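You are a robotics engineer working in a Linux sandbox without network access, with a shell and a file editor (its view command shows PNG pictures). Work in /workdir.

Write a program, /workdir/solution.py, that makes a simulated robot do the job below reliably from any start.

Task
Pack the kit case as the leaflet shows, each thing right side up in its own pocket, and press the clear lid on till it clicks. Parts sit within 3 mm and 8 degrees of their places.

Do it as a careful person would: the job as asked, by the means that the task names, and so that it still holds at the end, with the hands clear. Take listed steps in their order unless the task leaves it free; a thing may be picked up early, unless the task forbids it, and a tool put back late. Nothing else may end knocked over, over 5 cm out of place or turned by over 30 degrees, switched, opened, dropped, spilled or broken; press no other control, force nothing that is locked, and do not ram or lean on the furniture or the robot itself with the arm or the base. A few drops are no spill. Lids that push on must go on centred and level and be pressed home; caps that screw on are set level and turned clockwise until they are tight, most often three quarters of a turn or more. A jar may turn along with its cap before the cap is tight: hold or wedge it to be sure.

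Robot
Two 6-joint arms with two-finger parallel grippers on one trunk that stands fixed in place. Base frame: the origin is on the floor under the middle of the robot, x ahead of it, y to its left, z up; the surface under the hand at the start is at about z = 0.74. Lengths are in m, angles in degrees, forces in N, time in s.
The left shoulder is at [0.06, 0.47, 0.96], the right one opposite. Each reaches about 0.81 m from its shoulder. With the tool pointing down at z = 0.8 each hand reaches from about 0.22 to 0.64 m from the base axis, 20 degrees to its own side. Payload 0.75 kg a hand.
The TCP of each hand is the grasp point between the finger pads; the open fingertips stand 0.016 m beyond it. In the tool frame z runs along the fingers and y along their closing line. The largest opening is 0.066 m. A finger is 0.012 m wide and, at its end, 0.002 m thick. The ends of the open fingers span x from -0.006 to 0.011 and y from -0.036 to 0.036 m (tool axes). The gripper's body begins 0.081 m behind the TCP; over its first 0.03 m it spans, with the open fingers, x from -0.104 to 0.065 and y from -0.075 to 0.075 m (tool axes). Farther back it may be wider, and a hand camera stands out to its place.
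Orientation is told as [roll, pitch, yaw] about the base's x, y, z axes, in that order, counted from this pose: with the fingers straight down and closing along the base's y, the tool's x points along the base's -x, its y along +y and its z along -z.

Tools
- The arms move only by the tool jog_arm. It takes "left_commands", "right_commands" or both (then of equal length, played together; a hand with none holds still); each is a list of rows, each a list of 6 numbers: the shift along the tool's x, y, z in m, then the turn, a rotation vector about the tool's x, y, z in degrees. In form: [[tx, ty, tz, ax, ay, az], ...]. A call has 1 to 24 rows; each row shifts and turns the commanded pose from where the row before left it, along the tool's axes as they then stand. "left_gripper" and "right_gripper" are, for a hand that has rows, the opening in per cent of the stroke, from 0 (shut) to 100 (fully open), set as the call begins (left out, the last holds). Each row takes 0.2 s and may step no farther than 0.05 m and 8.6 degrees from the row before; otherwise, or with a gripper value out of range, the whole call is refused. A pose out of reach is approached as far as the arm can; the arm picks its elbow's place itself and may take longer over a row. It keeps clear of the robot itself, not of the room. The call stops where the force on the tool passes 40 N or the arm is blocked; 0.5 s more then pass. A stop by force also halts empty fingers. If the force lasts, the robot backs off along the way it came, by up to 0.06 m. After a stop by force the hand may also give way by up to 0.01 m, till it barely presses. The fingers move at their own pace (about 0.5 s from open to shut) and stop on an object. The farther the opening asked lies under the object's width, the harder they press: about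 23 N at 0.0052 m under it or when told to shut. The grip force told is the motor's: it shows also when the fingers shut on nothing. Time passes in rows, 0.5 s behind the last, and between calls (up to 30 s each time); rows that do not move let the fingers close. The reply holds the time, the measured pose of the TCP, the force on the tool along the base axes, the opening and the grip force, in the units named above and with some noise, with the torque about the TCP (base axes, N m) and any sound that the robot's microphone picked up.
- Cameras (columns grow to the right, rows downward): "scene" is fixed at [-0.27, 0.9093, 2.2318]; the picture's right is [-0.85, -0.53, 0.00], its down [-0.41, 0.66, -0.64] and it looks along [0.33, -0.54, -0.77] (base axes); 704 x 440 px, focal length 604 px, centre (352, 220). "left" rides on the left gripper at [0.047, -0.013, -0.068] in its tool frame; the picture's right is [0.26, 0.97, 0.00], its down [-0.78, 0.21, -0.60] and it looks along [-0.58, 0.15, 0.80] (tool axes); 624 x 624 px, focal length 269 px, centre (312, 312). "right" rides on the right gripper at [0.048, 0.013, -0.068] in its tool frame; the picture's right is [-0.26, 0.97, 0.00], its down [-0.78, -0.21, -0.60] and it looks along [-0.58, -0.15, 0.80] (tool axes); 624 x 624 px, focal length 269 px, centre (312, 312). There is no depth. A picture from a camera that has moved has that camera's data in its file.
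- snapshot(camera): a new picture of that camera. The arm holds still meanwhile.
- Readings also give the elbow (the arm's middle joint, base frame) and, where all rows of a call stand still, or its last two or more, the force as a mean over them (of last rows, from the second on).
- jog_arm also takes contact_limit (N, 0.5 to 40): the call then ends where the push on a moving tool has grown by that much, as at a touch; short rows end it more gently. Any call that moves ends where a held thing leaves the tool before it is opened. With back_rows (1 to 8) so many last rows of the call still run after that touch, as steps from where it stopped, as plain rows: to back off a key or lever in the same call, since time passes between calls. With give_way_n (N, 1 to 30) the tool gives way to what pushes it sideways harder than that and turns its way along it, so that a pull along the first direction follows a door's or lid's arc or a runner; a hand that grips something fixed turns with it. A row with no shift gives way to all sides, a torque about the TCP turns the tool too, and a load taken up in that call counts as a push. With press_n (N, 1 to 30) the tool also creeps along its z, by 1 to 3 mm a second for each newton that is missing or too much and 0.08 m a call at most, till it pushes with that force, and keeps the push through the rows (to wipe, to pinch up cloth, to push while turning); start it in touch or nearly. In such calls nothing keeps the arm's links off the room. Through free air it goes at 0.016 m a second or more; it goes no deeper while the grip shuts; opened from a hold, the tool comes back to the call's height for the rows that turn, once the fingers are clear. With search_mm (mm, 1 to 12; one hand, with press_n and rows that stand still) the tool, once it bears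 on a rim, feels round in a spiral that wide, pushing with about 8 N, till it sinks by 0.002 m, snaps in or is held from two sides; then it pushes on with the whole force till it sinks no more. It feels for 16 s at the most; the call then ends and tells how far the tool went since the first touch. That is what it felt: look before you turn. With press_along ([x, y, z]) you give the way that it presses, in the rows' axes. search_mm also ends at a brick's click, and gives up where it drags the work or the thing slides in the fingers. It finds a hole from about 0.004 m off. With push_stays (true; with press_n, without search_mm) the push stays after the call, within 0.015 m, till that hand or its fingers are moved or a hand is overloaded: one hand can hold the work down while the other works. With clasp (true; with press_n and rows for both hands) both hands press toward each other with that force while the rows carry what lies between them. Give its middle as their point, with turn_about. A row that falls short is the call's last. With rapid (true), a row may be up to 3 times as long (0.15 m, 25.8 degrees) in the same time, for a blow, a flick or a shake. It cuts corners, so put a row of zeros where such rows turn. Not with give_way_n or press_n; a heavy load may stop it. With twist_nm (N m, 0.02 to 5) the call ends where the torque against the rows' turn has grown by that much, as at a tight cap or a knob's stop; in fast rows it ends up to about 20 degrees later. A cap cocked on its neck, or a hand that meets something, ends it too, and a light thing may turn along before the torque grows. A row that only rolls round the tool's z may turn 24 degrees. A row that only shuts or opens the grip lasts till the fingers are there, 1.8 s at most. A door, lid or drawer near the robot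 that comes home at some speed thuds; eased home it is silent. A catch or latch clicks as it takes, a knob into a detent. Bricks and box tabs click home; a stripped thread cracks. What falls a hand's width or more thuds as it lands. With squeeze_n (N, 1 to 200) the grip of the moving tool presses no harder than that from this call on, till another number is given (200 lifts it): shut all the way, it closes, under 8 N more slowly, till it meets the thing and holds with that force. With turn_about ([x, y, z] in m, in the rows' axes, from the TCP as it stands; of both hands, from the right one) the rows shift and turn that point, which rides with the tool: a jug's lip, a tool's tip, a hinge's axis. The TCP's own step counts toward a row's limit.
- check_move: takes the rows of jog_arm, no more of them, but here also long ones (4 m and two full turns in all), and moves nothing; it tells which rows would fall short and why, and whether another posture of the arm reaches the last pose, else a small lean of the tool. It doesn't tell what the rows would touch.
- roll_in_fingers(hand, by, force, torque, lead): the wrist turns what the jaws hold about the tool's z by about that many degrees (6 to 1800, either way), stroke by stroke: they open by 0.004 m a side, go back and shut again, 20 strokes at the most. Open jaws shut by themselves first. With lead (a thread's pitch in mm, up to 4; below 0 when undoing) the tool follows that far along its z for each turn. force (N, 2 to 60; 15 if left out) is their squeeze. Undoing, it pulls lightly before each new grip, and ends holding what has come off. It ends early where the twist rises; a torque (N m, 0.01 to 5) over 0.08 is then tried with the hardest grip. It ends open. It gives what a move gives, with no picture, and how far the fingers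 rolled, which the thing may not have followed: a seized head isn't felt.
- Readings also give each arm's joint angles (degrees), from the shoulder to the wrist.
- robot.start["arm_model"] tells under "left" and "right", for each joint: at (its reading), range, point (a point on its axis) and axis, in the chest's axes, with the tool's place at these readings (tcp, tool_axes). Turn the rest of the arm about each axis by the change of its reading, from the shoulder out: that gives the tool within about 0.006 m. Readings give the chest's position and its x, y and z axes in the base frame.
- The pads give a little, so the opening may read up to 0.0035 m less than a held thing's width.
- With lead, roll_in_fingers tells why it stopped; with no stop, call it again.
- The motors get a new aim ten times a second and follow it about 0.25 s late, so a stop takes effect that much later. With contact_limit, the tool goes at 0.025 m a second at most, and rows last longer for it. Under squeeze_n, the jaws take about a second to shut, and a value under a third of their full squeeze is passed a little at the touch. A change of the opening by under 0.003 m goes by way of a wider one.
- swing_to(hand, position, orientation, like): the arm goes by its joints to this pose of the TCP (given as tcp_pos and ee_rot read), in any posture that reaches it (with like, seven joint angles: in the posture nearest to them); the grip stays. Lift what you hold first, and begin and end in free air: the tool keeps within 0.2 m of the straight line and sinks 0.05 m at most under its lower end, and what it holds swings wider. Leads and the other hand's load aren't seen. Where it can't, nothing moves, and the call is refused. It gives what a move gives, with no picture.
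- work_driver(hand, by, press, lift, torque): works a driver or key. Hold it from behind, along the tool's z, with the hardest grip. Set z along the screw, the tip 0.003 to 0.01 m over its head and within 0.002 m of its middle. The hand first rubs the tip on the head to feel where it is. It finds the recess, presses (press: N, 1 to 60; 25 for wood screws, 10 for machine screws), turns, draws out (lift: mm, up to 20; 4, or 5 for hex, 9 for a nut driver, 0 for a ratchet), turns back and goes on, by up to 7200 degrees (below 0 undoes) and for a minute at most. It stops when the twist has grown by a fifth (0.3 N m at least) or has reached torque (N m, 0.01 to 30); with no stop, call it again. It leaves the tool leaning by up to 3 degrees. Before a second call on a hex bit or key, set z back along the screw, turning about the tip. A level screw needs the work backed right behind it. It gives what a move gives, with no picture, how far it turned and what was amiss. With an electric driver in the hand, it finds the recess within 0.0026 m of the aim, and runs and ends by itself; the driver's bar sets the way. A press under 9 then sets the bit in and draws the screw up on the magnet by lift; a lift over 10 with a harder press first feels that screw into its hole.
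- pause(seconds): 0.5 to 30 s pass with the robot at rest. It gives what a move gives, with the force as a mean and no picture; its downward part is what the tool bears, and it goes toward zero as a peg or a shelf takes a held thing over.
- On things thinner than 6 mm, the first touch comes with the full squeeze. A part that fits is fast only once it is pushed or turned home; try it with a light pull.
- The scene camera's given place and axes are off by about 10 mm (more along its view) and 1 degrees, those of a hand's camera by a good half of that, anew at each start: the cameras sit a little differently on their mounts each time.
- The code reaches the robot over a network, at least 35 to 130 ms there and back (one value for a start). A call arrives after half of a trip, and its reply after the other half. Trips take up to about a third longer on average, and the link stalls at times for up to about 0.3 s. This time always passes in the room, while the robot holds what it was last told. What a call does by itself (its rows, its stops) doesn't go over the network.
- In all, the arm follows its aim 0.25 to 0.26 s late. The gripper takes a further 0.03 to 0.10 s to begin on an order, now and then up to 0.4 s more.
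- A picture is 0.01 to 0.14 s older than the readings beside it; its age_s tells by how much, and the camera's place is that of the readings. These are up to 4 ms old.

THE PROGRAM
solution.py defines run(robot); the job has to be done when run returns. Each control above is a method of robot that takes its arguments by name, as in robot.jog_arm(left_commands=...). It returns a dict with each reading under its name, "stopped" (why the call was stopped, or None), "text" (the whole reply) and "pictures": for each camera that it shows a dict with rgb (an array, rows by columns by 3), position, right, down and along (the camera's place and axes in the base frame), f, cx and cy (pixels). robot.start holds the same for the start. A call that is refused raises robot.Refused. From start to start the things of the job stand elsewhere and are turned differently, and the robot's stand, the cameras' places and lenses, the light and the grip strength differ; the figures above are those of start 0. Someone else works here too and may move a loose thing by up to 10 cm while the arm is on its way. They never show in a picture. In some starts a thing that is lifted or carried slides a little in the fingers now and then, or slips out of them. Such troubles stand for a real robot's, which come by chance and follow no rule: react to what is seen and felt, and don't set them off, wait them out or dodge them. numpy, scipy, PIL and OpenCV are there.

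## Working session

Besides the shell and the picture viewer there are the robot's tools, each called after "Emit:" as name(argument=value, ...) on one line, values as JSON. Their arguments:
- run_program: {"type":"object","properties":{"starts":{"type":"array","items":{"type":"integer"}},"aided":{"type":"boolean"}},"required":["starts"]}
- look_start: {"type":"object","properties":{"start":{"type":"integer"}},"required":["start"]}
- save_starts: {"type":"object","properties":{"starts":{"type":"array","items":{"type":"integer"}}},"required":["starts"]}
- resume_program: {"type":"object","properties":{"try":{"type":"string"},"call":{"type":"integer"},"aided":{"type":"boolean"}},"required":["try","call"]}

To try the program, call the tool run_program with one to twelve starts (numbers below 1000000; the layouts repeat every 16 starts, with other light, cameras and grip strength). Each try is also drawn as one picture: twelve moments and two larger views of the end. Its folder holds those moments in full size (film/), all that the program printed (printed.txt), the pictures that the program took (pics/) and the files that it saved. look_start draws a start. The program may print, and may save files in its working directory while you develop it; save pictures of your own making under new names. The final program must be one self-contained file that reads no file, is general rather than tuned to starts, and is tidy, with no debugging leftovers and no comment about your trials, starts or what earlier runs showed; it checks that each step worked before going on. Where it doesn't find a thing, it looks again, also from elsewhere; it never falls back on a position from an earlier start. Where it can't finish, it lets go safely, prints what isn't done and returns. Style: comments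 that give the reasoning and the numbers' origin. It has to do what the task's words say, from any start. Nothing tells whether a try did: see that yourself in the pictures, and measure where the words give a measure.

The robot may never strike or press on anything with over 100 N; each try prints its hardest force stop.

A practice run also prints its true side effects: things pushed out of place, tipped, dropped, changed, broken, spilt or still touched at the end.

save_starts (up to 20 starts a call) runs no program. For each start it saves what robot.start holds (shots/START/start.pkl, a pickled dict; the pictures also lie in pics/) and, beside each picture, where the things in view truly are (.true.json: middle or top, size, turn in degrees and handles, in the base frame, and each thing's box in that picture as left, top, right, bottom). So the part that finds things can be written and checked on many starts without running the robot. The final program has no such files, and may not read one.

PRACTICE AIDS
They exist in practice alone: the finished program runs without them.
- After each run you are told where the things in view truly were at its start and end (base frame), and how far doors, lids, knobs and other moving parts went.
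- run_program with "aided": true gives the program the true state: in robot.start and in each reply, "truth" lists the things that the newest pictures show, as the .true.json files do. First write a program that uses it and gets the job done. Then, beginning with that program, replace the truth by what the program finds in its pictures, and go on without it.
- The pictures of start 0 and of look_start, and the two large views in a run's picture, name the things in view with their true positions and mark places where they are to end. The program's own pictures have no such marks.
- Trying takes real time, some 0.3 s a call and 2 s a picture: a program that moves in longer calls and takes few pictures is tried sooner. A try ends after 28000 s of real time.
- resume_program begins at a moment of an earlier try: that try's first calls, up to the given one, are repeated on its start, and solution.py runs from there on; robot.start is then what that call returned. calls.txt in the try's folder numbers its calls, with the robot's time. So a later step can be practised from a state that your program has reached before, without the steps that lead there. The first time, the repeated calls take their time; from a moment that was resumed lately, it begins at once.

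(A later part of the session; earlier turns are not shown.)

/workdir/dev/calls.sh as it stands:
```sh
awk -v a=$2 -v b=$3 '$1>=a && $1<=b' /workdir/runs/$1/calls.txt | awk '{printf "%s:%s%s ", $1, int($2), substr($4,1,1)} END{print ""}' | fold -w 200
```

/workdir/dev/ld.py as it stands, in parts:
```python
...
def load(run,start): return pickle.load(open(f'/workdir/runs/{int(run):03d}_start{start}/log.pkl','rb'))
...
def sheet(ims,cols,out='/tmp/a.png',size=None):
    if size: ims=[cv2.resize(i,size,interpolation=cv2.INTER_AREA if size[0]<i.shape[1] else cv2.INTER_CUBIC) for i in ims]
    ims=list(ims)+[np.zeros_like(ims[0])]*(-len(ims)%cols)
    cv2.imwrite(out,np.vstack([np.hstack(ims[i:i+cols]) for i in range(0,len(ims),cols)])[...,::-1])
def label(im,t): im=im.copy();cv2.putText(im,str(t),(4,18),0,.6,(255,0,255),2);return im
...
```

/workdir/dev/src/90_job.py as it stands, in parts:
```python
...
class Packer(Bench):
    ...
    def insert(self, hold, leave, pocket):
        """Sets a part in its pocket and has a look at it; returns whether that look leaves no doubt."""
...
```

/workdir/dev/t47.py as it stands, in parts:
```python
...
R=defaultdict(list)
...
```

Emit:
run_program(starts=[3003,3004,3005,3006,3007,3008,3009,3010,3011,3012,3013,3014])

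```text
start 3003: the program ran to its end; ended at 894 s after 610 calls; force stops 1, the hardest at 40 N; side effects: none; picture: runs/049_start3003/film.png
truly, at the start (base frame, m): kit case middle [0.402, -0.098, 0.751], turned 175.0 degrees; red switch box middle [0.331, -0.413, 0.751], turned -76.0 degrees; brown switch box middle [0.263, -0.53, 0.751], turned 78.0 degrees; blue switch box middle [0.381, -0.248, 0.751], turned -147.0 degrees; white controller pack middle [0.244, -0.33, 0.751], turned 53.0 degrees; white controller pack middle [0.273, -0.438, 0.751], turned 123.0 degrees; purple ball middle [0.564, 0.132, 0.757], turned 16.0 degrees; black ball seat middle [0.335, 0.141, 0.751], turned 6.0 degrees; cable tin middle [0.481, 0.066, 0.752], turned -50.0 degrees; tenting leg middle [0.697, 0.207, 0.757], turned 139.0 degrees; tenting leg middle [0.628, 0.194, 0.757], turned 140.0 degrees; tenting leg middle [0.4, 0.108, 0.757], turned -46.0 degrees; tenting leg middle [0.277, 0.17, 0.757], turned 93.0 degrees; brass knob middle [0.34, 0.239, 0.751], turned -120.0 degrees; brass knob middle [0.64, 0.323, 0.751], turned 32.0 degrees; screw vial middle [0.413, 0.191, 0.76], turned -78.0 degrees
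truly, at the end (base frame, m): kit case middle [0.402, -0.098, 0.751], turned 175.0 degrees; red switch box middle [0.481, -0.166, 0.761], turned -5.0 degrees; brown switch box middle [0.396, -0.158, 0.761], turned -5.0 degrees; blue switch box middle [0.312, -0.15, 0.761], turned 175.0 degrees; purple ball middle [0.503, -0.108, 0.767], turned -49.0 degrees; black ball seat middle [0.454, -0.102, 0.761], turned -33.0 degrees; cable tin middle [0.397, -0.098, 0.762], turned -66.0 degrees; tenting leg middle [0.431, -0.04, 0.767], turned 124.0 degrees; tenting leg middle [0.488, -0.046, 0.767], turned 14.0 degrees; tenting leg middle [0.516, -0.048, 0.767], turned -61.0 degrees; tenting leg middle [0.459, -0.043, 0.767], turned 149.0 degrees; clear lid middle [0.402, -0.098, 0.787], turned 175.0 degrees; green plug middle [0.318, -0.649, 0.746], turned -2.0 degrees; orange plug middle [0.268, -0.649, 0.746], turned -2.0 degrees; red plug middle [0.368, -0.649, 0.746], turned -2.0 degrees; yellow plug middle [0.418, -0.649, 0.746], turned -2.0 degrees
Taking stock again, because the left arm stopped in row 1 (left hand): the force on the tool passed its limit at 40 N (the readings are from after the stop); the commanded pose is now the measured one.
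All parts are seen in their pockets, and the lid has clicked.

start 3004: the program ran to its end; ended at 737 s after 522 calls; force stops 0; side effects: none; picture: runs/049_start3004/film.png
truly, at the start (base frame, m): kit case middle [0.41, -0.114, 0.751], turned -90.0 degrees; red switch box middle [0.339, -0.306, 0.751], turned -87.0 degrees; brown switch box middle [0.566, -0.195, 0.751], turned -165.0 degrees; blue switch box middle [0.334, -0.426, 0.751], turned 87.0 degrees; white controller pack middle [0.28, -0.249, 0.751], turned -71.0 degrees; white controller pack middle [0.27, -0.409, 0.751], turned -179.0 degrees; purple ball middle [0.33, 0.24, 0.757], turned 88.0 degrees; black ball seat middle [0.334, 0.324, 0.751], turned 37.0 degrees; cable tin middle [0.643, 0.226, 0.752], turned 24.0 degrees; tenting leg middle [0.338, 0.054, 0.757], turned 34.0 degrees; tenting leg middle [0.226, 0.25, 0.757], turned -22.0 degrees; tenting leg middle [0.449, 0.137, 0.757], turned 169.0 degrees; tenting leg middle [0.259, 0.068, 0.757], turned -176.0 degrees; brass knob middle [0.46, 0.379, 0.751], turned -134.0 degrees; brass knob middle [0.603, -0.037, 0.751], turned 178.0 degrees; screw vial middle [0.4, 0.221, 0.76], turned -156.0 degrees
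truly, at the end (base frame, m): kit case middle [0.411, -0.12, 0.751], turned -90.0 degrees; red switch box middle [0.471, -0.034, 0.761], turned -89.0 degrees; brown switch box middle [0.471, -0.119, 0.761], turned -89.0 degrees; blue switch box middle [0.472, -0.204, 0.761], turned 90.0 degrees; white controller pack middle [0.412, -0.182, 0.761], turned -90.0 degrees; white controller pack middle [0.412, -0.224, 0.761], turned -90.0 degrees; purple ball middle [0.411, -0.016, 0.767], turned 58.0 degrees; black ball seat middle [0.411, -0.068, 0.761], turned -62.0 degrees; cable tin middle [0.412, -0.125, 0.762], turned -16.0 degrees; tenting leg middle [0.351, -0.041, 0.767], turned 4.0 degrees; tenting leg middle [0.351, -0.096, 0.767], turned 69.0 degrees; tenting leg middle [0.351, -0.013, 0.767], turned 149.0 degrees; tenting leg middle [0.351, -0.068, 0.767], turned -135.0 degrees; brass knob middle [0.352, -0.127, 0.761], turned 127.0 degrees; brass knob middle [0.351, -0.158, 0.761], turned 69.0 degrees; screw vial middle [0.353, -0.191, 0.77], turned -96.0 degrees
All parts are seen in their pockets, and the lid has clicked.

start 3005: the program ran to its end; ended at 832 s after 593 calls; force stops 0; side effects: none; picture: runs/049_start3005/film.png
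truly, at the start (base frame, m): kit case middle [0.468, -0.12, 0.751], turned -90.0 degrees; red switch box middle [0.388, -0.305, 0.751], turned 88.0 degrees; brown switch box middle [0.309, -0.56, 0.751], turned -112.0 degrees; blue switch box middle [0.618, -0.189, 0.751], turned -65.0 degrees; white controller pack middle [0.367, -0.457, 0.751], turned 96.0 degrees; white controller pack middle [0.384, -0.525, 0.751], turned 110.0 degrees; purple ball middle [0.71, 0.279, 0.757], turned 137.0 degrees; black ball seat middle [0.454, 0.239, 0.751], turned -178.0 degrees; cable tin middle [0.332, 0.13, 0.752], turned 67.0 degrees; tenting leg middle [0.383, 0.046, 0.757], turned 49.0 degrees; tenting leg middle [0.624, 0.113, 0.757], turned 148.0 degrees; tenting leg middle [0.32, 0.247, 0.757], turned -128.0 degrees; tenting leg middle [0.602, 0.056, 0.757], turned 162.0 degrees; brass knob middle [0.522, 0.077, 0.751], turned -15.0 degrees; brass knob middle [0.627, -0.021, 0.751], turned 114.0 degrees; screw vial middle [0.292, 0.033, 0.76], turned 67.0 degrees
truly, at the end (base frame, m): kit case middle [0.469, -0.119, 0.751], turned -90.0 degrees; red switch box middle [0.529, -0.035, 0.761], turned -91.0 degrees; brown switch box middle [0.528, -0.12, 0.761], turned -90.0 degrees; blue switch box middle [0.528, -0.205, 0.761], turned 90.0 degrees; white controller pack middle [0.468, -0.182, 0.761], turned 90.0 degrees; white controller pack middle [0.468, -0.223, 0.761], turned 90.0 degrees; purple ball middle [0.469, -0.017, 0.767], turned 88.0 degrees; black ball seat middle [0.469, -0.067, 0.761], turned 101.0 degrees; cable tin middle [0.469, -0.125, 0.762], turned 36.0 degrees; tenting leg middle [0.409, -0.012, 0.767], turned 49.0 degrees; tenting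 leg middle [0.409, -0.068, 0.767], turned 99.0 degrees; tenting leg middle [0.41, -0.039, 0.767], turned 162.0 degrees; tenting leg middle [0.409, -0.095, 0.767], turned 112.0 degrees; brass knob middle [0.408, -0.159, 0.761], turned -6.0 degrees; brass knob middle [0.409, -0.126, 0.761], turned -133.0 degrees; screw vial middle [0.408, -0.19, 0.77], turned 118.0 degrees
All parts are seen in their pockets, and the lid has clicked.

start 3006: the program ran to its end; ended at 780 s after 552 calls; force stops 0; side effects: none; picture: runs/049_start3006/film.png
truly, at the start (base frame, m): kit case middle [0.468, -0.02, 0.751], turned -90.0 degrees; red switch box middle [0.41, -0.245, 0.751], turned 93.0 degrees; brown switch box middle [0.4, -0.372, 0.751], turned -65.0 degrees; blue switch box middle [0.339, -0.206, 0.751], turned 7.0 degrees; white controller pack middle [0.292, -0.305, 0.751], turned 25.0 degrees; white controller pack middle [0.311, -0.468, 0.751], turned -22.0 degrees; purple ball middle [0.64, 0.057, 0.757], turned 5.0 degrees; black ball seat middle [0.378, 0.166, 0.751], turned 173.0 degrees; cable tin middle [0.641, 0.365, 0.752], turned -145.0 degrees; tenting leg middle [0.643, 0.286, 0.757], turned 111.0 degrees; tenting leg middle [0.369, 0.232, 0.757], turned -61.0 degrees; tenting leg middle [0.637, -0.012, 0.757], turned 42.0 degrees; tenting leg middle [0.464, 0.398, 0.757], turned 81.0 degrees; brass knob middle [0.445, 0.344, 0.751], turned -120.0 degrees; brass knob middle [0.39, 0.278, 0.751], turned -24.0 degrees; screw vial middle [0.32, -0.035, 0.76], turned 126.0 degrees
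truly, at the end (base frame, m): kit case middle [0.468, -0.021, 0.751], turned -90.0 degrees; red switch box middle [0.528, 0.064, 0.761], turned 90.0 degrees; brown switch box middle [0.527, -0.021, 0.761], turned -90.0 degrees; blue switch box middle [0.528, -0.106, 0.761], turned 90.0 degrees; white controller pack middle [0.468, -0.125, 0.761], turned 90.0 degrees; white controller pack middle [0.468, -0.083, 0.761], turned -90.0 degrees; purple ball middle [0.467, 0.081, 0.767], turned -77.0 degrees; black ball seat middle [0.467, 0.031, 0.761], turned 163.0 degrees; cable tin middle [0.468, -0.027, 0.762], turned 174.0 degrees; tenting leg middle [0.408, 0.059, 0.767], turned 71.0 degrees; tenting leg middle [0.409, 0.031, 0.767], turned -91.0 degrees; tenting leg middle [0.408, 0.087, 0.767], turned 111.0 degrees; tenting leg middle [0.409, 0.003, 0.767], turned 0.0 degrees; brass knob middle [0.409, -0.028, 0.761], turned -131.0 degrees; brass knob middle [0.408, -0.06, 0.761], turned -25.0 degrees; screw vial middle [0.408, -0.093, 0.77], turned 176.0 degrees
All parts are seen in their pockets, and the lid has clicked.

start 3007: the program ran to its end; ended at 836 s after 582 calls; force stops 0; side effects: none; picture: runs/049_start3007/film.png
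truly, at the start (base frame, m): kit case middle [0.41, -0.099, 0.751], turned -93.0 degrees; red switch box middle [0.333, -0.408, 0.751], turned -96.0 degrees; brown switch box middle [0.323, -0.555, 0.751], turned 49.0 degrees; blue switch box middle [0.369, -0.306, 0.751], turned 137.0 degrees; white controller pack middle [0.27, -0.371, 0.751], turned -62.0 degrees; white controller pack middle [0.25, -0.469, 0.751], turned 25.0 degrees; purple ball middle [0.276, 0.01, 0.757], turned -79.0 degrees; black ball seat middle [0.502, 0.236, 0.751], turned -159.0 degrees; cable tin middle [0.559, -0.131, 0.752], turned -150.0 degrees; tenting leg middle [0.263, -0.104, 0.757], turned -20.0 degrees; tenting leg middle [0.44, 0.33, 0.757], turned 74.0 degrees; tenting leg middle [0.535, 0.04, 0.757], turned 46.0 degrees; tenting leg middle [0.292, 0.079, 0.757], turned -75.0 degrees; brass knob middle [0.274, 0.181, 0.751], turned 161.0 degrees; brass knob middle [0.388, 0.141, 0.751], turned -164.0 degrees; screw vial middle [0.339, 0.277, 0.76], turned 0.0 degrees
truly, at the end (base frame, m): kit case middle [0.41, -0.097, 0.751], turned -93.0 degrees; red switch box middle [0.473, -0.015, 0.761], turned -93.0 degrees; brown switch box middle [0.471, -0.1, 0.761], turned 87.0 degrees; blue switch box middle [0.466, -0.185, 0.761], turned -93.0 degrees; white controller pack middle [0.407, -0.16, 0.761], turned -92.0 degrees; white controller pack middle [0.406, -0.201, 0.761], turned 87.0 degrees; purple ball middle [0.415, 0.005, 0.767], turned -51.0 degrees; black ball seat middle [0.413, -0.046, 0.761], turned 169.0 degrees; cable tin middle [0.41, -0.104, 0.762], turned -132.0 degrees; tenting leg middle [0.352, -0.042, 0.767], turned 25.0 degrees; tenting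 leg middle [0.355, 0.013, 0.767], turned 35.0 degrees; tenting leg middle [0.35, -0.07, 0.767], turned -26.0 degrees; tenting leg middle [0.353, -0.014, 0.767], turned -66.0 degrees; brass knob middle [0.348, -0.134, 0.761], turned -131.0 degrees; brass knob middle [0.35, -0.102, 0.761], turned -167.0 degrees; screw vial middle [0.347, -0.164, 0.77], turned 28.0 degrees
All parts are seen in their pockets, and the lid has clicked.

start 3008: the program ran to its end; ended at 782 s after 530 calls; force stops 0; side effects: none; picture: runs/049_start3008/film.png
truly, at the start (base frame, m): kit case middle [0.418, -0.07, 0.751], turned -90.0 degrees; red switch box middle [0.285, -0.137, 0.751], turned 79.0 degrees; brown switch box middle [0.3, -0.511, 0.751], turned 139.0 degrees; blue switch box middle [0.258, -0.433, 0.751], turned -18.0 degrees; white controller pack middle [0.253, -0.218, 0.751], turned 99.0 degrees; white controller pack middle [0.248, -0.315, 0.751], turned 14.0 degrees; purple ball middle [0.453, 0.298, 0.757], turned 108.0 degrees; black ball seat middle [0.568, 0.12, 0.751], turned -10.0 degrees; cable tin middle [0.559, -0.037, 0.752], turned 7.0 degrees; tenting leg middle [0.356, -0.234, 0.757], turned -35.0 degrees; tenting leg middle [0.264, 0.192, 0.757], turned 30.0 degrees; tenting leg middle [0.377, 0.355, 0.757], turned 27.0 degrees; tenting leg middle [0.324, 0.31, 0.757], turned -21.0 degrees; brass knob middle [0.579, 0.031, 0.751], turned 140.0 degrees; brass knob middle [0.398, 0.263, 0.751], turned -60.0 degrees; screw vial middle [0.463, 0.148, 0.76], turned 14.0 degrees
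truly, at the end (base frame, m): kit case middle [0.419, -0.07, 0.751], turned -90.0 degrees; red switch box middle [0.479, 0.016, 0.761], turned 90.0 degrees; brown switch box middle [0.478, -0.07, 0.761], turned -90.0 degrees; blue switch box middle [0.478, -0.155, 0.761], turned 90.0 degrees; white controller pack middle [0.418, -0.132, 0.761], turned 89.0 degrees; white controller pack middle [0.419, -0.173, 0.761], turned 90.0 degrees; purple ball middle [0.418, 0.033, 0.767], turned 69.0 degrees; black ball seat middle [0.419, -0.018, 0.761], turned -31.0 degrees; cable tin middle [0.419, -0.076, 0.762], turned 27.0 degrees; tenting leg middle [0.359, -0.017, 0.767], turned -44.0 degrees; tenting leg middle [0.359, -0.046, 0.767], turned 140.0 degrees; tenting leg middle [0.358, 0.01, 0.767], turned -12.0 degrees; tenting leg middle [0.358, 0.038, 0.767], turned -61.0 degrees; brass knob middle [0.358, -0.109, 0.761], turned 113.0 degrees; brass knob middle [0.359, -0.077, 0.761], turned -60.0 degrees; screw vial middle [0.359, -0.141, 0.77], turned 24.0 degrees
All parts are seen in their pockets, and the lid has clicked.

start 3009: the program ran to its end; ended at 863 s after 620 calls; force stops 0; side effects: none; picture: runs/049_start3009/film.png
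truly, at the start (base frame, m): kit case middle [0.418, 0.03, 0.751], turned -90.0 degrees; red switch box middle [0.336, -0.303, 0.751], turned -178.0 degrees; brown switch box middle [0.368, -0.163, 0.751], turned -28.0 degrees; blue switch box middle [0.273, -0.003, 0.751], turned 125.0 degrees; white controller pack middle [0.318, -0.236, 0.751], turned -102.0 degrees; white controller pack middle [0.311, -0.399, 0.751], turned -1.0 degrees; purple ball middle [0.57, 0.363, 0.757], turned 133.0 degrees; black ball seat middle [0.354, 0.264, 0.751], turned 111.0 degrees; cable tin middle [0.565, -0.076, 0.752], turned -94.0 degrees; tenting leg middle [0.475, 0.362, 0.757], turned 48.0 degrees; tenting leg middle [0.456, 0.276, 0.757], turned 128.0 degrees; tenting leg middle [0.43, 0.209, 0.757], turned -146.0 degrees; tenting leg middle [0.324, 0.193, 0.757], turned -164.0 degrees; brass knob middle [0.256, 0.125, 0.751], turned 36.0 degrees; brass knob middle [0.241, 0.255, 0.751], turned 124.0 degrees; screw vial middle [0.536, 0.199, 0.76], turned 50.0 degrees
truly, at the end (base frame, m): kit case middle [0.421, 0.036, 0.751], turned -90.0 degrees; red switch box middle [0.481, 0.121, 0.761], turned 90.0 degrees; brown switch box middle [0.48, 0.035, 0.761], turned -90.0 degrees; blue switch box middle [0.48, -0.05, 0.761], turned 90.0 degrees; white controller pack middle [0.42, -0.027, 0.761], turned -91.0 degrees; white controller pack middle [0.419, -0.069, 0.761], turned -90.0 degrees; purple ball middle [0.421, 0.138, 0.767], turned 72.0 degrees; black ball seat middle [0.421, 0.089, 0.761], turned 94.0 degrees; cable tin middle [0.421, 0.029, 0.762], turned -96.0 degrees; tenting leg middle [0.361, 0.088, 0.767], turned -3.0 degrees; tenting leg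 middle [0.36, 0.061, 0.767], turned 68.0 degrees; tenting leg middle [0.361, 0.117, 0.767], turned -174.0 degrees; tenting leg middle [0.361, 0.145, 0.767], turned -173.0 degrees; brass knob middle [0.36, -0.003, 0.761], turned -65.0 degrees; brass knob middle [0.36, 0.029, 0.761], turned 3.0 degrees; screw vial middle [0.36, -0.035, 0.77], turned 20.0 degrees
Taking stock again, because the cable tin is not as it was.
All parts are seen in their pockets, and the lid has clicked.

start 3010: the program ran to its end; ended at 788 s after 559 calls; force stops 0; side effects: none; picture: runs/049_start3010/film.png
truly, at the start (base frame, m): kit case middle [0.488, -0.062, 0.751], turned -173.0 degrees; red switch box middle [0.445, -0.419, 0.751], turned -95.0 degrees; brown switch box middle [0.387, -0.508, 0.751], turned 109.0 degrees; blue switch box middle [0.456, -0.225, 0.751], turned -84.0 degrees; white controller pack middle [0.436, -0.341, 0.751], turned 59.0 degrees; white controller pack middle [0.359, -0.283, 0.751], turned -32.0 degrees; purple ball middle [0.617, 0.292, 0.757], turned -141.0 degrees; black ball seat middle [0.687, 0.349, 0.751], turned 38.0 degrees; cable tin middle [0.473, 0.373, 0.752], turned 159.0 degrees; tenting leg middle [0.422, 0.086, 0.757], turned 9.0 degrees; tenting leg middle [0.398, 0.172, 0.757], turned 144.0 degrees; tenting leg middle [0.573, 0.115, 0.757], turned -107.0 degrees; tenting leg middle [0.324, 0.346, 0.757], turned 23.0 degrees; brass knob middle [0.473, 0.26, 0.751], turned -163.0 degrees; brass knob middle [0.544, 0.285, 0.751], turned 27.0 degrees; screw vial middle [0.555, 0.22, 0.76], turned -91.0 degrees
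truly, at the end (base frame, m): kit case middle [0.489, -0.058, 0.751], turned -174.0 degrees; red switch box middle [0.581, -0.109, 0.761], turned -174.0 degrees; brown switch box middle [0.496, -0.118, 0.761], turned -174.0 degrees; blue switch box middle [0.412, -0.127, 0.761], turned -173.0 degrees; white controller pack middle [0.385, -0.071, 0.761], turned -174.0 degrees; white controller pack middle [0.428, -0.065, 0.761], turned 6.0 degrees; purple ball middle [0.591, -0.048, 0.767], turned 134.0 degrees; black ball seat middle [0.541, -0.053, 0.761], turned -45.0 degrees; cable tin middle [0.484, -0.06, 0.762], turned -164.0 degrees; tenting leg middle [0.562, 0.011, 0.767], turned -6.0 degrees; tenting leg middle [0.535, 0.007, 0.767], turned -161.0 degrees; tenting leg middle [0.59, 0.013, 0.767], turned -101.0 degrees; tenting leg middle [0.506, 0.005, 0.767], turned 99.0 degrees; brass knob middle [0.444, -0.003, 0.761], turned -137.0 degrees; brass knob middle [0.475, 0.001, 0.761], turned -6.0 degrees; screw vial middle [0.412, -0.007, 0.77], turned -85.0 degrees
All parts are seen in their pockets, and the lid has clicked.

start 3011: the program ran to its end; ended at 992 s after 674 calls; force stops 0; side effects: none; picture: runs/049_start3011/film.png
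truly, at the start (base frame, m): kit case middle [0.487, -0.122, 0.751], turned 1.0 degrees; red switch box middle [0.454, -0.398, 0.751], turned -10.0 degrees; brown switch box middle [0.432, -0.509, 0.751], turned -14.0 degrees; blue switch box middle [0.445, -0.455, 0.751], turned 11.0 degrees; white controller pack middle [0.41, -0.309, 0.751], turned -45.0 degrees; white controller pack middle [0.353, -0.272, 0.751], turned 0.0 degrees; purple ball middle [0.676, 0.297, 0.757], turned -69.0 degrees; black ball seat middle [0.422, 0.216, 0.751], turned -112.0 degrees; cable tin middle [0.388, 0.328, 0.752], turned -99.0 degrees; tenting leg middle [0.492, 0.265, 0.757], turned 68.0 degrees; tenting leg middle [0.572, 0.143, 0.757], turned 151.0 degrees; tenting leg middle [0.651, 0.101, 0.757], turned -158.0 degrees; tenting leg middle [0.366, 0.136, 0.757], turned -156.0 degrees; brass knob middle [0.485, 0.196, 0.751], turned -115.0 degrees; brass knob middle [0.747, 0.228, 0.751], turned 42.0 degrees; screw vial middle [0.651, 0.16, 0.76], turned 62.0 degrees
truly, at the end (base frame, m): kit case middle [0.487, -0.122, 0.751], turned 1.0 degrees; red switch box middle [0.401, -0.063, 0.761], turned 1.0 degrees; brown switch box middle [0.486, -0.062, 0.761], turned 1.0 degrees; blue switch box middle [0.571, -0.061, 0.761], turned -179.0 degrees; white controller pack middle [0.59, -0.12, 0.761], turned 2.0 degrees; white controller pack middle [0.55, -0.121, 0.761], turned 1.0 degrees; purple ball middle [0.384, -0.123, 0.767], turned -109.0 degrees; black ball seat middle [0.435, -0.122, 0.761], turned 173.0 degrees; cable tin middle [0.493, -0.123, 0.762], turned -148.0 degrees; tenting leg middle [0.436, -0.183, 0.767], turned -2.0 degrees; tenting leg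 middle [0.407, -0.184, 0.767], turned 71.0 degrees; tenting leg middle [0.38, -0.184, 0.767], turned 53.0 degrees; tenting leg middle [0.463, -0.183, 0.767], turned 154.0 degrees; brass knob middle [0.527, -0.181, 0.761], turned 155.0 degrees; brass knob middle [0.495, -0.182, 0.761], turned -89.0 degrees; screw vial middle [0.558, -0.181, 0.77], turned -16.0 degrees
All parts are seen in their pockets, and the lid has clicked.

start 3012: the program ran to its end; ended at 800 s after 555 calls; force stops 0; side effects: none; picture: runs/049_start3012/film.png
truly, at the start (base frame, m): kit case middle [0.454, -0.071, 0.751], turned -8.0 degrees; red switch box middle [0.319, -0.236, 0.751], turned 177.0 degrees; brown switch box middle [0.384, -0.501, 0.751], turned 113.0 degrees; blue switch box middle [0.514, -0.257, 0.751], turned 24.0 degrees; white controller pack middle [0.294, -0.31, 0.751], turned 6.0 degrees; white controller pack middle [0.372, -0.364, 0.751], turned 70.0 degrees; purple ball middle [0.379, 0.235, 0.757], turned -154.0 degrees; black ball seat middle [0.644, 0.242, 0.751], turned 76.0 degrees; cable tin middle [0.424, 0.335, 0.752], turned 119.0 degrees; tenting leg middle [0.484, 0.08, 0.757], turned 50.0 degrees; tenting leg middle [0.371, 0.109, 0.757], turned 160.0 degrees; tenting leg middle [0.561, 0.399, 0.757], turned 100.0 degrees; tenting leg middle [0.575, 0.218, 0.757], turned 127.0 degrees; brass knob middle [0.256, 0.025, 0.751], turned -97.0 degrees; brass knob middle [0.345, 0.181, 0.751], turned 95.0 degrees; screw vial middle [0.327, 0.271, 0.76], turned -83.0 degrees
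truly, at the end (base frame, m): kit case middle [0.453, -0.072, 0.751], turned -9.0 degrees; blue switch box middle [0.545, -0.026, 0.761], turned 171.0 degrees; white controller pack middle [0.556, -0.088, 0.761], turned -8.0 degrees; purple ball middle [0.351, -0.056, 0.767], turned -143.0 degrees; black ball seat middle [0.401, -0.064, 0.761], turned 58.0 degrees; tenting leg middle [0.337, -0.116, 0.767], turned 70.0 degrees; tenting leg middle [0.365, -0.119, 0.767], turned 118.0 degrees; brass knob middle [0.483, -0.137, 0.761], turned -126.0 degrees; screw vial middle [0.514, -0.143, 0.77], turned -111.0 degrees; clear lid middle [0.453, -0.072, 0.787], turned 171.0 degrees; green plug middle [0.318, -0.599, 0.746], turned -2.0 degrees; orange plug middle [0.268, -0.599, 0.746], turned -2.0 degrees; red plug middle [0.368, -0.599, 0.746], turned -2.0 degrees; yellow plug middle [0.418, -0.599, 0.746], turned -2.0 degrees
All parts are seen in their pockets, and the lid has clicked.

start 3013: the program ran to its end; ended at 1011 s after 658 calls; force stops 0; side effects: none; picture: runs/049_start3013/film.png
truly, at the start (base frame, m): kit case middle [0.518, -0.197, 0.751], turned 179.0 degrees; red switch box middle [0.327, -0.308, 0.751], turned -85.0 degrees; brown switch box middle [0.401, -0.584, 0.751], turned 94.0 degrees; blue switch box middle [0.456, -0.38, 0.751], turned -98.0 degrees; white controller pack middle [0.397, -0.369, 0.751], turned -157.0 degrees; white controller pack middle [0.336, -0.415, 0.751], turned -104.0 degrees; purple ball middle [0.307, -0.191, 0.757], turned 10.0 degrees; black ball seat middle [0.537, 0.218, 0.751], turned -130.0 degrees; cable tin middle [0.336, 0.157, 0.752], turned 105.0 degrees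; tenting leg middle [0.614, 0.046, 0.757], turned -4.0 degrees; tenting leg middle [0.336, -0.107, 0.757], turned -64.0 degrees; tenting leg middle [0.293, -0.142, 0.757], turned 132.0 degrees; tenting leg middle [0.581, 0.057, 0.757], turned -172.0 degrees; brass knob middle [0.489, 0.043, 0.751], turned -76.0 degrees; brass knob middle [0.556, -0.052, 0.751], turned -55.0 degrees; screw vial middle [0.472, -0.006, 0.76], turned -45.0 degrees
truly, at the end (base frame, m): kit case middle [0.52, -0.196, 0.751], turned 179.0 degrees; red switch box middle [0.605, -0.257, 0.761], turned 179.0 degrees; brown switch box middle [0.519, -0.256, 0.761], turned 180.0 degrees; blue switch box middle [0.435, -0.255, 0.761], turned 179.0 degrees; white controller pack middle [0.415, -0.196, 0.761], turned -1.0 degrees; white controller pack middle [0.457, -0.196, 0.761], turned 0.0 degrees; purple ball middle [0.621, -0.197, 0.767], turned -32.0 degrees; black ball seat middle [0.572, -0.196, 0.761], turned 129.0 degrees; cable tin middle [0.513, -0.196, 0.762], turned 74.0 degrees; tenting leg middle [0.543, -0.137, 0.767], turned -101.0 degrees; tenting leg middle [0.629, -0.137, 0.767], turned -115.0 degrees; tenting leg middle [0.6, -0.136, 0.767], turned 71.0 degrees; tenting leg middle [0.572, -0.136, 0.767], turned 107.0 degrees; brass knob middle [0.481, -0.136, 0.761], turned -126.0 degrees; brass knob middle [0.513, -0.137, 0.761], turned -37.0 degrees; screw vial middle [0.448, -0.135, 0.77], turned -66.0 degrees
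Taking stock again, because the cable tin is not as it was.
All parts are seen in their pockets, and the lid has clicked.

start 3014: the program ran to its end; ended at 828 s after 572 calls; force stops 0; side effects: none; picture: runs/049_start3014/film.png
truly, at the start (base frame, m): kit case middle [0.463, -0.073, 0.751], turned -83.0 degrees; red switch box middle [0.351, -0.406, 0.751], turned 130.0 degrees; brown switch box middle [0.395, -0.564, 0.751], turned -109.0 degrees; blue switch box middle [0.292, -0.201, 0.751], turned 114.0 degrees; white controller pack middle [0.461, -0.347, 0.751], turned -173.0 degrees; white controller pack middle [0.425, -0.277, 0.751], turned 171.0 degrees; purple ball middle [0.388, 0.242, 0.757], turned 152.0 degrees; black ball seat middle [0.474, 0.134, 0.751], turned 68.0 degrees; cable tin middle [0.376, 0.171, 0.752], turned 97.0 degrees; tenting leg middle [0.601, 0.078, 0.757], turned -103.0 degrees; tenting leg middle [0.301, 0.04, 0.757], turned 34.0 degrees; tenting leg middle [0.334, -0.091, 0.757], turned 173.0 degrees; tenting leg middle [0.321, 0.266, 0.757], turned -124.0 degrees; brass knob middle [0.404, 0.109, 0.751], turned -94.0 degrees; brass knob middle [0.608, 0.028, 0.751], turned 42.0 degrees; screw vial middle [0.588, 0.269, 0.76], turned 54.0 degrees
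truly, at the end (base frame, m): kit case middle [0.467, -0.07, 0.751], turned -84.0 degrees; red switch box middle [0.516, 0.021, 0.761], turned 96.0 degrees; brown switch box middle [0.526, -0.064, 0.761], turned -84.0 degrees; blue switch box middle [0.536, -0.148, 0.761], turned 96.0 degrees; white controller pack middle [0.478, -0.174, 0.761], turned 96.0 degrees; white controller pack middle [0.473, -0.132, 0.761], turned 96.0 degrees; purple ball middle [0.454, 0.031, 0.767], turned 119.0 degrees; black ball seat middle [0.461, -0.019, 0.761], turned 49.0 degrees; cable tin middle [0.467, -0.075, 0.762], turned 54.0 degrees; tenting leg middle [0.404, -0.052, 0.767], turned -146.0 degrees; tenting leg middle [0.395, 0.03, 0.767], turned 40.0 degrees; tenting leg middle [0.401, -0.025, 0.767], turned -160.0 degrees; tenting leg middle [0.398, 0.002, 0.767], turned -137.0 degrees; brass knob middle [0.408, -0.083, 0.761], turned -76.0 degrees; brass knob middle [0.411, -0.115, 0.761], turned -6.0 degrees; screw vial middle [0.415, -0.148, 0.77], turned 19.0 degrees
Taking stock again, because the ball seat is not as it was.
All parts are seen in their pockets, and the lid has clicked.
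```

View /workdir/runs/049_start3003/film.png

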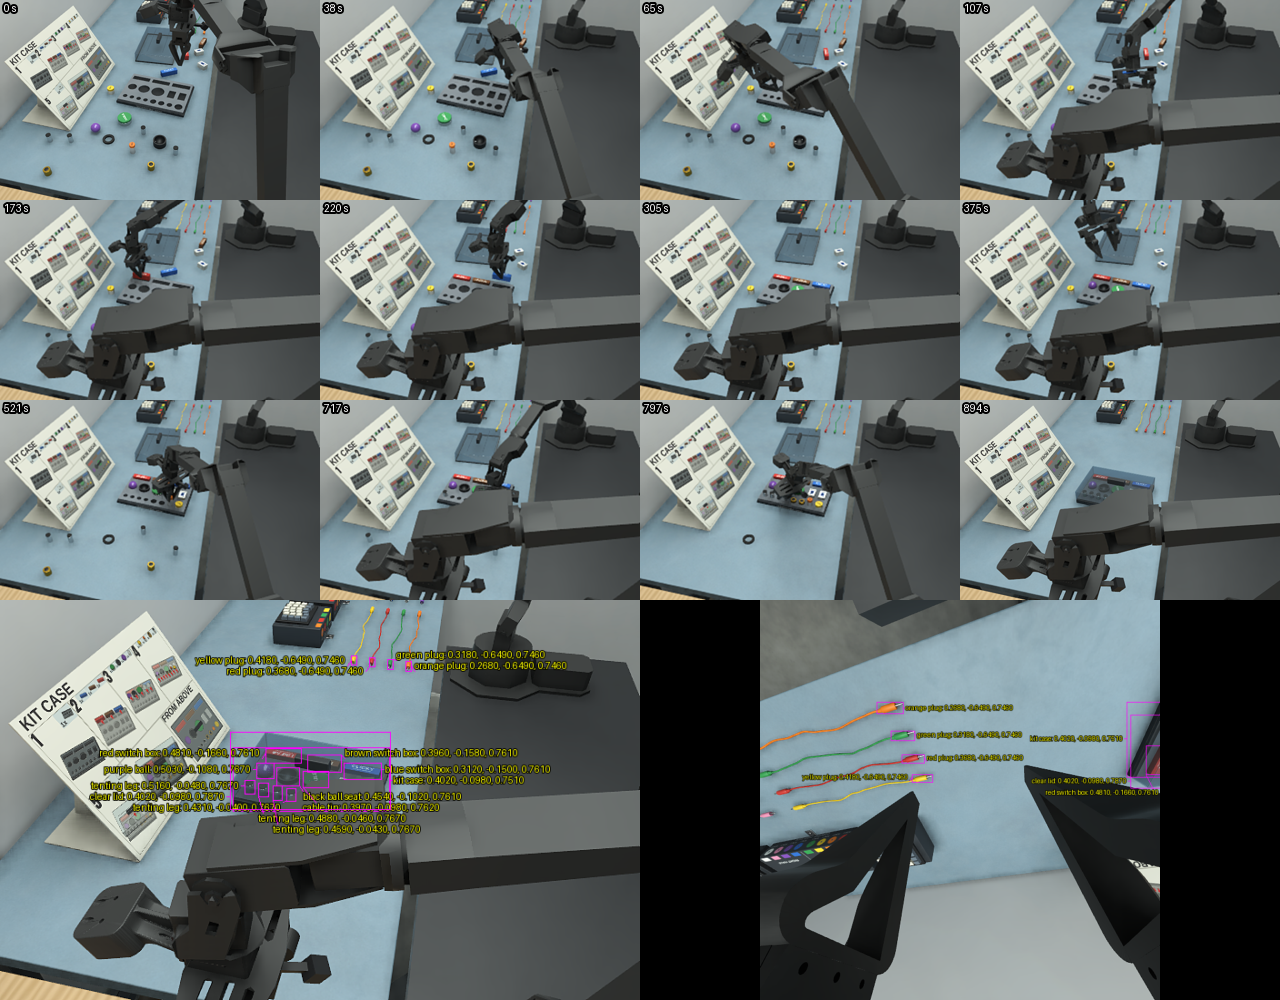

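View /workdir/runs/049_start3012/film.png

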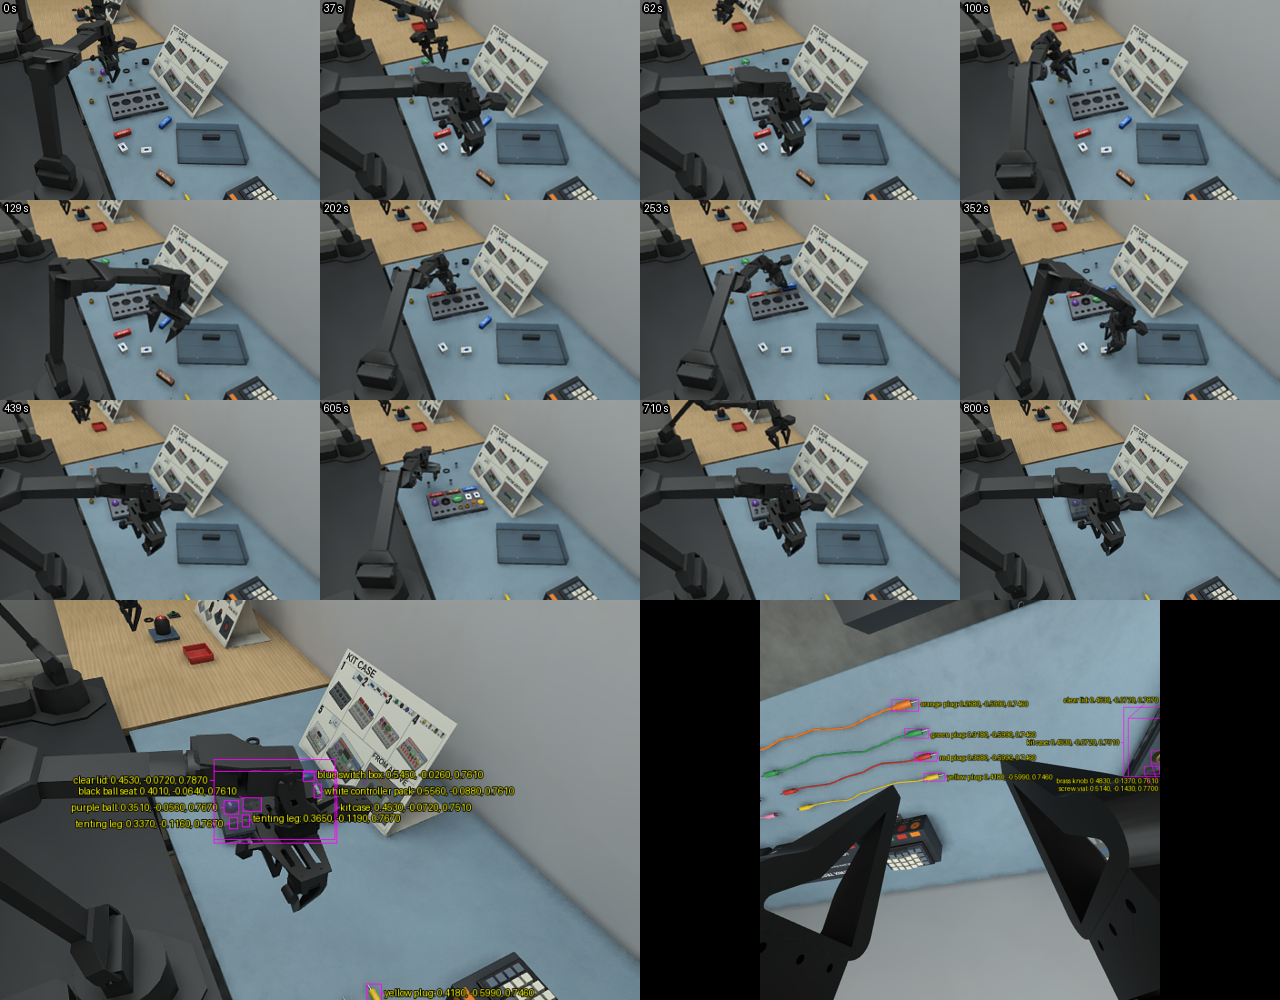

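```bash
cd /workdir; ls runs/049_start3003 runs/049_start3003/film; grep -n -v -E "^[0-9]+ [0-9.]+ s [a-z_]+$" runs/049_start3003/calls.txt | head; cat dev/t73.py; cat dev/ends.py
```

```text
runs/049_start3003:
calls.txt
film
film.png
pics
printed.txt
solution.py

runs/049_start3003/film:
00_0s.png
01_38s.png
02_65s.png
03_107s.png
04_173s.png
05_220s.png
06_305s.png
07_375s.png
08_521s.png
09_717s.png
10_797s.png
11_894s.png
import glob,json,re,sys
fs=sorted(glob.glob(f'/workdir/runs/{sys.argv[1]}/pics/*_[lr]*.json'),key=lambda f:int(re.findall(r'(\d+)_[lr]',f.split('/')[-1])[0]))
prev=None;out=[]
for f in fs:
    j=json.load(open(f));n=f.split('/')[-1][:-5];out.append((n,j['position']))
# compress: show runs of high views
s=''
for i,(n,p) in enumerate(out):
    hi=p[2]>0.965
    s+=(' '+n.replace('_left','l').replace('_right','r') if not hi else (' ['+n.split('_')[0] if not(i and out[i-1][1][2]>0.965) else '^'))
print(s)
"""sheet of the last hand views before the lid (survey), and the last film frames"""
import sys;sys.path.insert(0,'/workdir/dev')
from ld import *
ims=[]
for d in sorted(glob.glob(f'/workdir/runs/{int(sys.argv[1]):03d}_start*')):
    f=sorted(glob.glob(d+'/pics/*_[lr]*.png'),key=lambda f:int(f.split('/')[-1].split('_')[0]))
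    print(d.split('/')[-1],len(f),open(d+'/printed.txt').read().strip().split('\n')[-1][:70])
```

```bash
cd /workdir; cat > dev/t83.py <<'E'
"""for each try: the top-down rectified view of the full case from the last survey"""
import sys;sys.path.insert(0,'/workdir/dev')
from ld import *
cases=dict(a.split('=') for a in sys.argv[2:])
ims=[]
for d in sorted(glob.glob(f'/workdir/runs/{int(sys.argv[1]):03d}_start*')):
    s=d.split('start')[-1]; c=np.r_[[float(v) for v in cases[s].split(',')],0.765]
    f=sorted(glob.glob(d+'/pics/*_[lr]*.png'),key=lambda f:int(f.split('/')[-1].split('_')[0]))
    best=None
    for g in f[-22:-6]:
        j=json.load(open(g[:-4]+'.json'));R=np.array([j['right'],j['down'],j['along']]);l=R@(c-j['position'])
        u=l[:2]/l[2]
        if l[2]>0 and abs(u[0])<0.7 and -0.8<u[1]<-0.1:
            sc=np.linalg.norm(c-j['position'])+0.2*abs(u[1]+0.45)+0.1*abs(u[0])
            if best is None or sc<best[0]: best=(sc,g,u*j['f']+[j['cx'],j['cy']])
    _,g,u=best
    im=np.pad(cv2.imread(g)[...,::-1],((200,200),(200,200),(0,0)));x,y=(u+200).astype(int)
    ims.append(label(cv2.resize(im[y-150:y+150,x-180:x+180],(480,400),interpolation=cv2.INTER_CUBIC),s+' '+g.split('/')[-1][:-4]))
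sheet(ims,4,size=(480,400))
E
python dev/t83.py 49 3003=0.402,-0.098 3004=0.411,-0.12 3005=0.469,-0.119 3006=0.468,-0.021 3007=0.41,-0.097 3008=0.419,-0.07 3009=0.421,0.036 3010=0.489,-0.058 3011=0.487,-0.122 3012=0.453,-0.072 3013=0.52,-0.196 3014=0.467,-0.07; python dev/t73.py 049_start3003; sh dev/calls.sh 049_start3003 300 610
```

```text
 [000^^^^ 015l [018^^^^^^^^^^^^^^^^^^^ 070r [072^ 079r 081r 084r 086r [089^^^^^^^ 109r 111r 113r 115r 118r 124r 128r 130r 132r 134r 137r 139r 145r 150r 152r 154r 156r 159r 161r 166r 171r 174l 177l 180l 182l 184l 190l 195l 200r 204r 206r 208r 210r 214r 221r 225r 229l 232l 234l 236l 244r 246r 250r 252r 254r 256r 263r 268r [270^^^^^^^^^^^^^^^ 306r 309r 311r 313r 315r 322r 326r 330r 333r 335r 338r 340r 345r 350r 352r 354r 356r 358r 360r 367r 372r 375l 377l 381l 383l 385l 387l 396l 399l 401l 403l 405l 407l 409l 414l 418l 420l 423l 425l 427l 429l 436l 439l 443r 445r 447r 449r 452r 457r 462r 466l 469l 471l 473l 475l 483l 487l 493l [499^^^^^^^^^^^^^^^ 533r 538r 540r 542r 544r 549r 554r 557l 560l 562l 565l 567l 572l 577l 579l 583l 585l 587l 589l 593l 600l 604l [606^^^^^^^^^^^^^^^ 640r 642r 644r 647r 650r 655r
300:458j 301:458s 302:460j 303:461j 304:462j 305:463j 306:463s 307:465j 308:466j 309:468j 310:468s 311:472j 312:472s 313:474j 314:474s 315:475j 316:476s 317:479j 318:480s 319:481j 320:481s 321:483j 32
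2:484j 323:485j 324:487j 325:488j 326:489j 327:489s 328:491j 329:492j 330:494j 331:494s 332:499j 333:502j 334:502s 335:504j 336:504s 337:505j 338:507j 339:508j 340:508s 341:510j 342:510s 343:513j 344:
513s 345:515j 346:515s 347:516j 348:517j 349:519j 350:520j 351:522j 352:523j 353:524j 354:524s 355:525j 356:527j 357:527s 358:531j 359:531s 360:533j 361:533s 362:535j 363:535s 364:539j 365:539s 366:54
1j 367:541s 368:542j 369:544j 370:545j 371:546j 372:546s 373:547j 374:549j 375:549s 376:553j 377:554s 378:555j 379:556j 380:557s 381:558j 382:558s 383:563j 384:563s 385:564j 386:564s 387:566j 388:567j
 389:568j 390:570j 391:571j 392:572j 393:572s 394:573j 395:575j 396:575s 397:580j 398:586j 399:586s 400:588j 401:588s 402:589j 403:589s 404:592j 405:592s 406:594j 407:595j 408:595s 409:597j 410:598j 4
11:599j 412:600j 413:600s 414:602j 415:603j 416:605j 417:606j 418:606s 419:611j 420:615j 421:615s 422:617j 423:618j 424:618s 425:620j 426:620s 427:624j 428:624s 429:625j 430:625s 431:627j 432:628j 433
:630j 434:631j 435:634j 436:635j 437:637j 438:637s 439:639j 440:640j 441:641j 442:642s 443:642j 444:643s 445:645j 446:650j 447:650s 448:652j 449:653j 450:654j 451:656j 452:659j 453:659s 454:661j 455:6
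61s 456:663j 457:663s 458:666j 459:666s 460:670j 461:670s 462:672j 463:672s 464:676j 465:676s 466:678j 467:678s 468:680j 469:684j 470:684s 471:686j 472:686s 473:688j 474:689s 475:692j 476:692s 477:695
j 478:695s 479:698j 480:698s 481:702j 482:702s 483:705j 484:705s 485:715j 486:715s 487:717j 488:718j 489:719j 490:719s 491:721j 492:721s 493:725j 494:725s 495:727j 496:727s 497:728j 498:730j 499:731j 
500:732j 501:732s 502:733j 503:735j 504:736j 505:738j 506:738s 507:743j 508:747j 509:747s 510:749j 511:750j 512:750s 513:752j 514:752s 515:756j 516:756s 517:758j 518:758s 519:760j 520:761j 521:762j 52
2:763j 523:763s 524:765j 525:767j 526:768j 527:770j 528:770s 529:774j 530:775s 531:776j 532:778j 533:779j 534:779s 535:780j 536:780s 537:782j 538:782s 539:787j 540:787s 541:789j 542:790j 543:791j 544:
791s 545:792j 546:794j 547:795j 548:797j 549:797j 550:797s 551:799j 552:800j 553:802j 554:802s 555:804j 556:805s 557:807j 558:807s 559:809j 560:809s 561:812j 562:812s 563:816j 564:816s 565:818j 566:81
8s 567:822j 568:822s 569:824j 570:824s 571:826j 572:830j 573:830s 574:832j 575:832s 576:834j 577:834s 578:838j 579:838s 580:841j 581:842s 582:844j 583:844s 584:848j 585:848s 586:851j 587:851s 588:861j
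 589:861s 590:863j 591:863s 592:865j 593:865s 594:870j 595:871j 596:872s 597:873j 598:875j 599:875s 600:876j 601:878j 602:879j 603:880j 604:880s 605:883j 606:885j 607:886s 608:887j 609:889j 610:893j Traceback (most recent call last):
  File "/workdir/dev/t83.py", line 16, in <module>
    _,g,u=best
    ^^^^^
TypeError: cannot unpack non-iterable NoneType object
```

```bash
cd /workdir; sed -i 's/for g in f\[-22:-6\]:/for g in f[-23:-5]:/; s/abs(u\[0\])<0.7 and -0.8<u\[1\]<-0.1/abs(u[0])<0.85 and -1.0<u[1]<0.05/' dev/t83.py; python dev/t83.py 49 3003=0.402,-0.098 3004=0.411,-0.12 3005=0.469,-0.119 3006=0.468,-0.021 3007=0.41,-0.097 3008=0.419,-0.07 3009=0.421,0.036 3010=0.489,-0.058 3011=0.487,-0.122 3012=0.453,-0.072 3013=0.52,-0.196 3014=0.467,-0.07; echo ok
```

```text
ok
```

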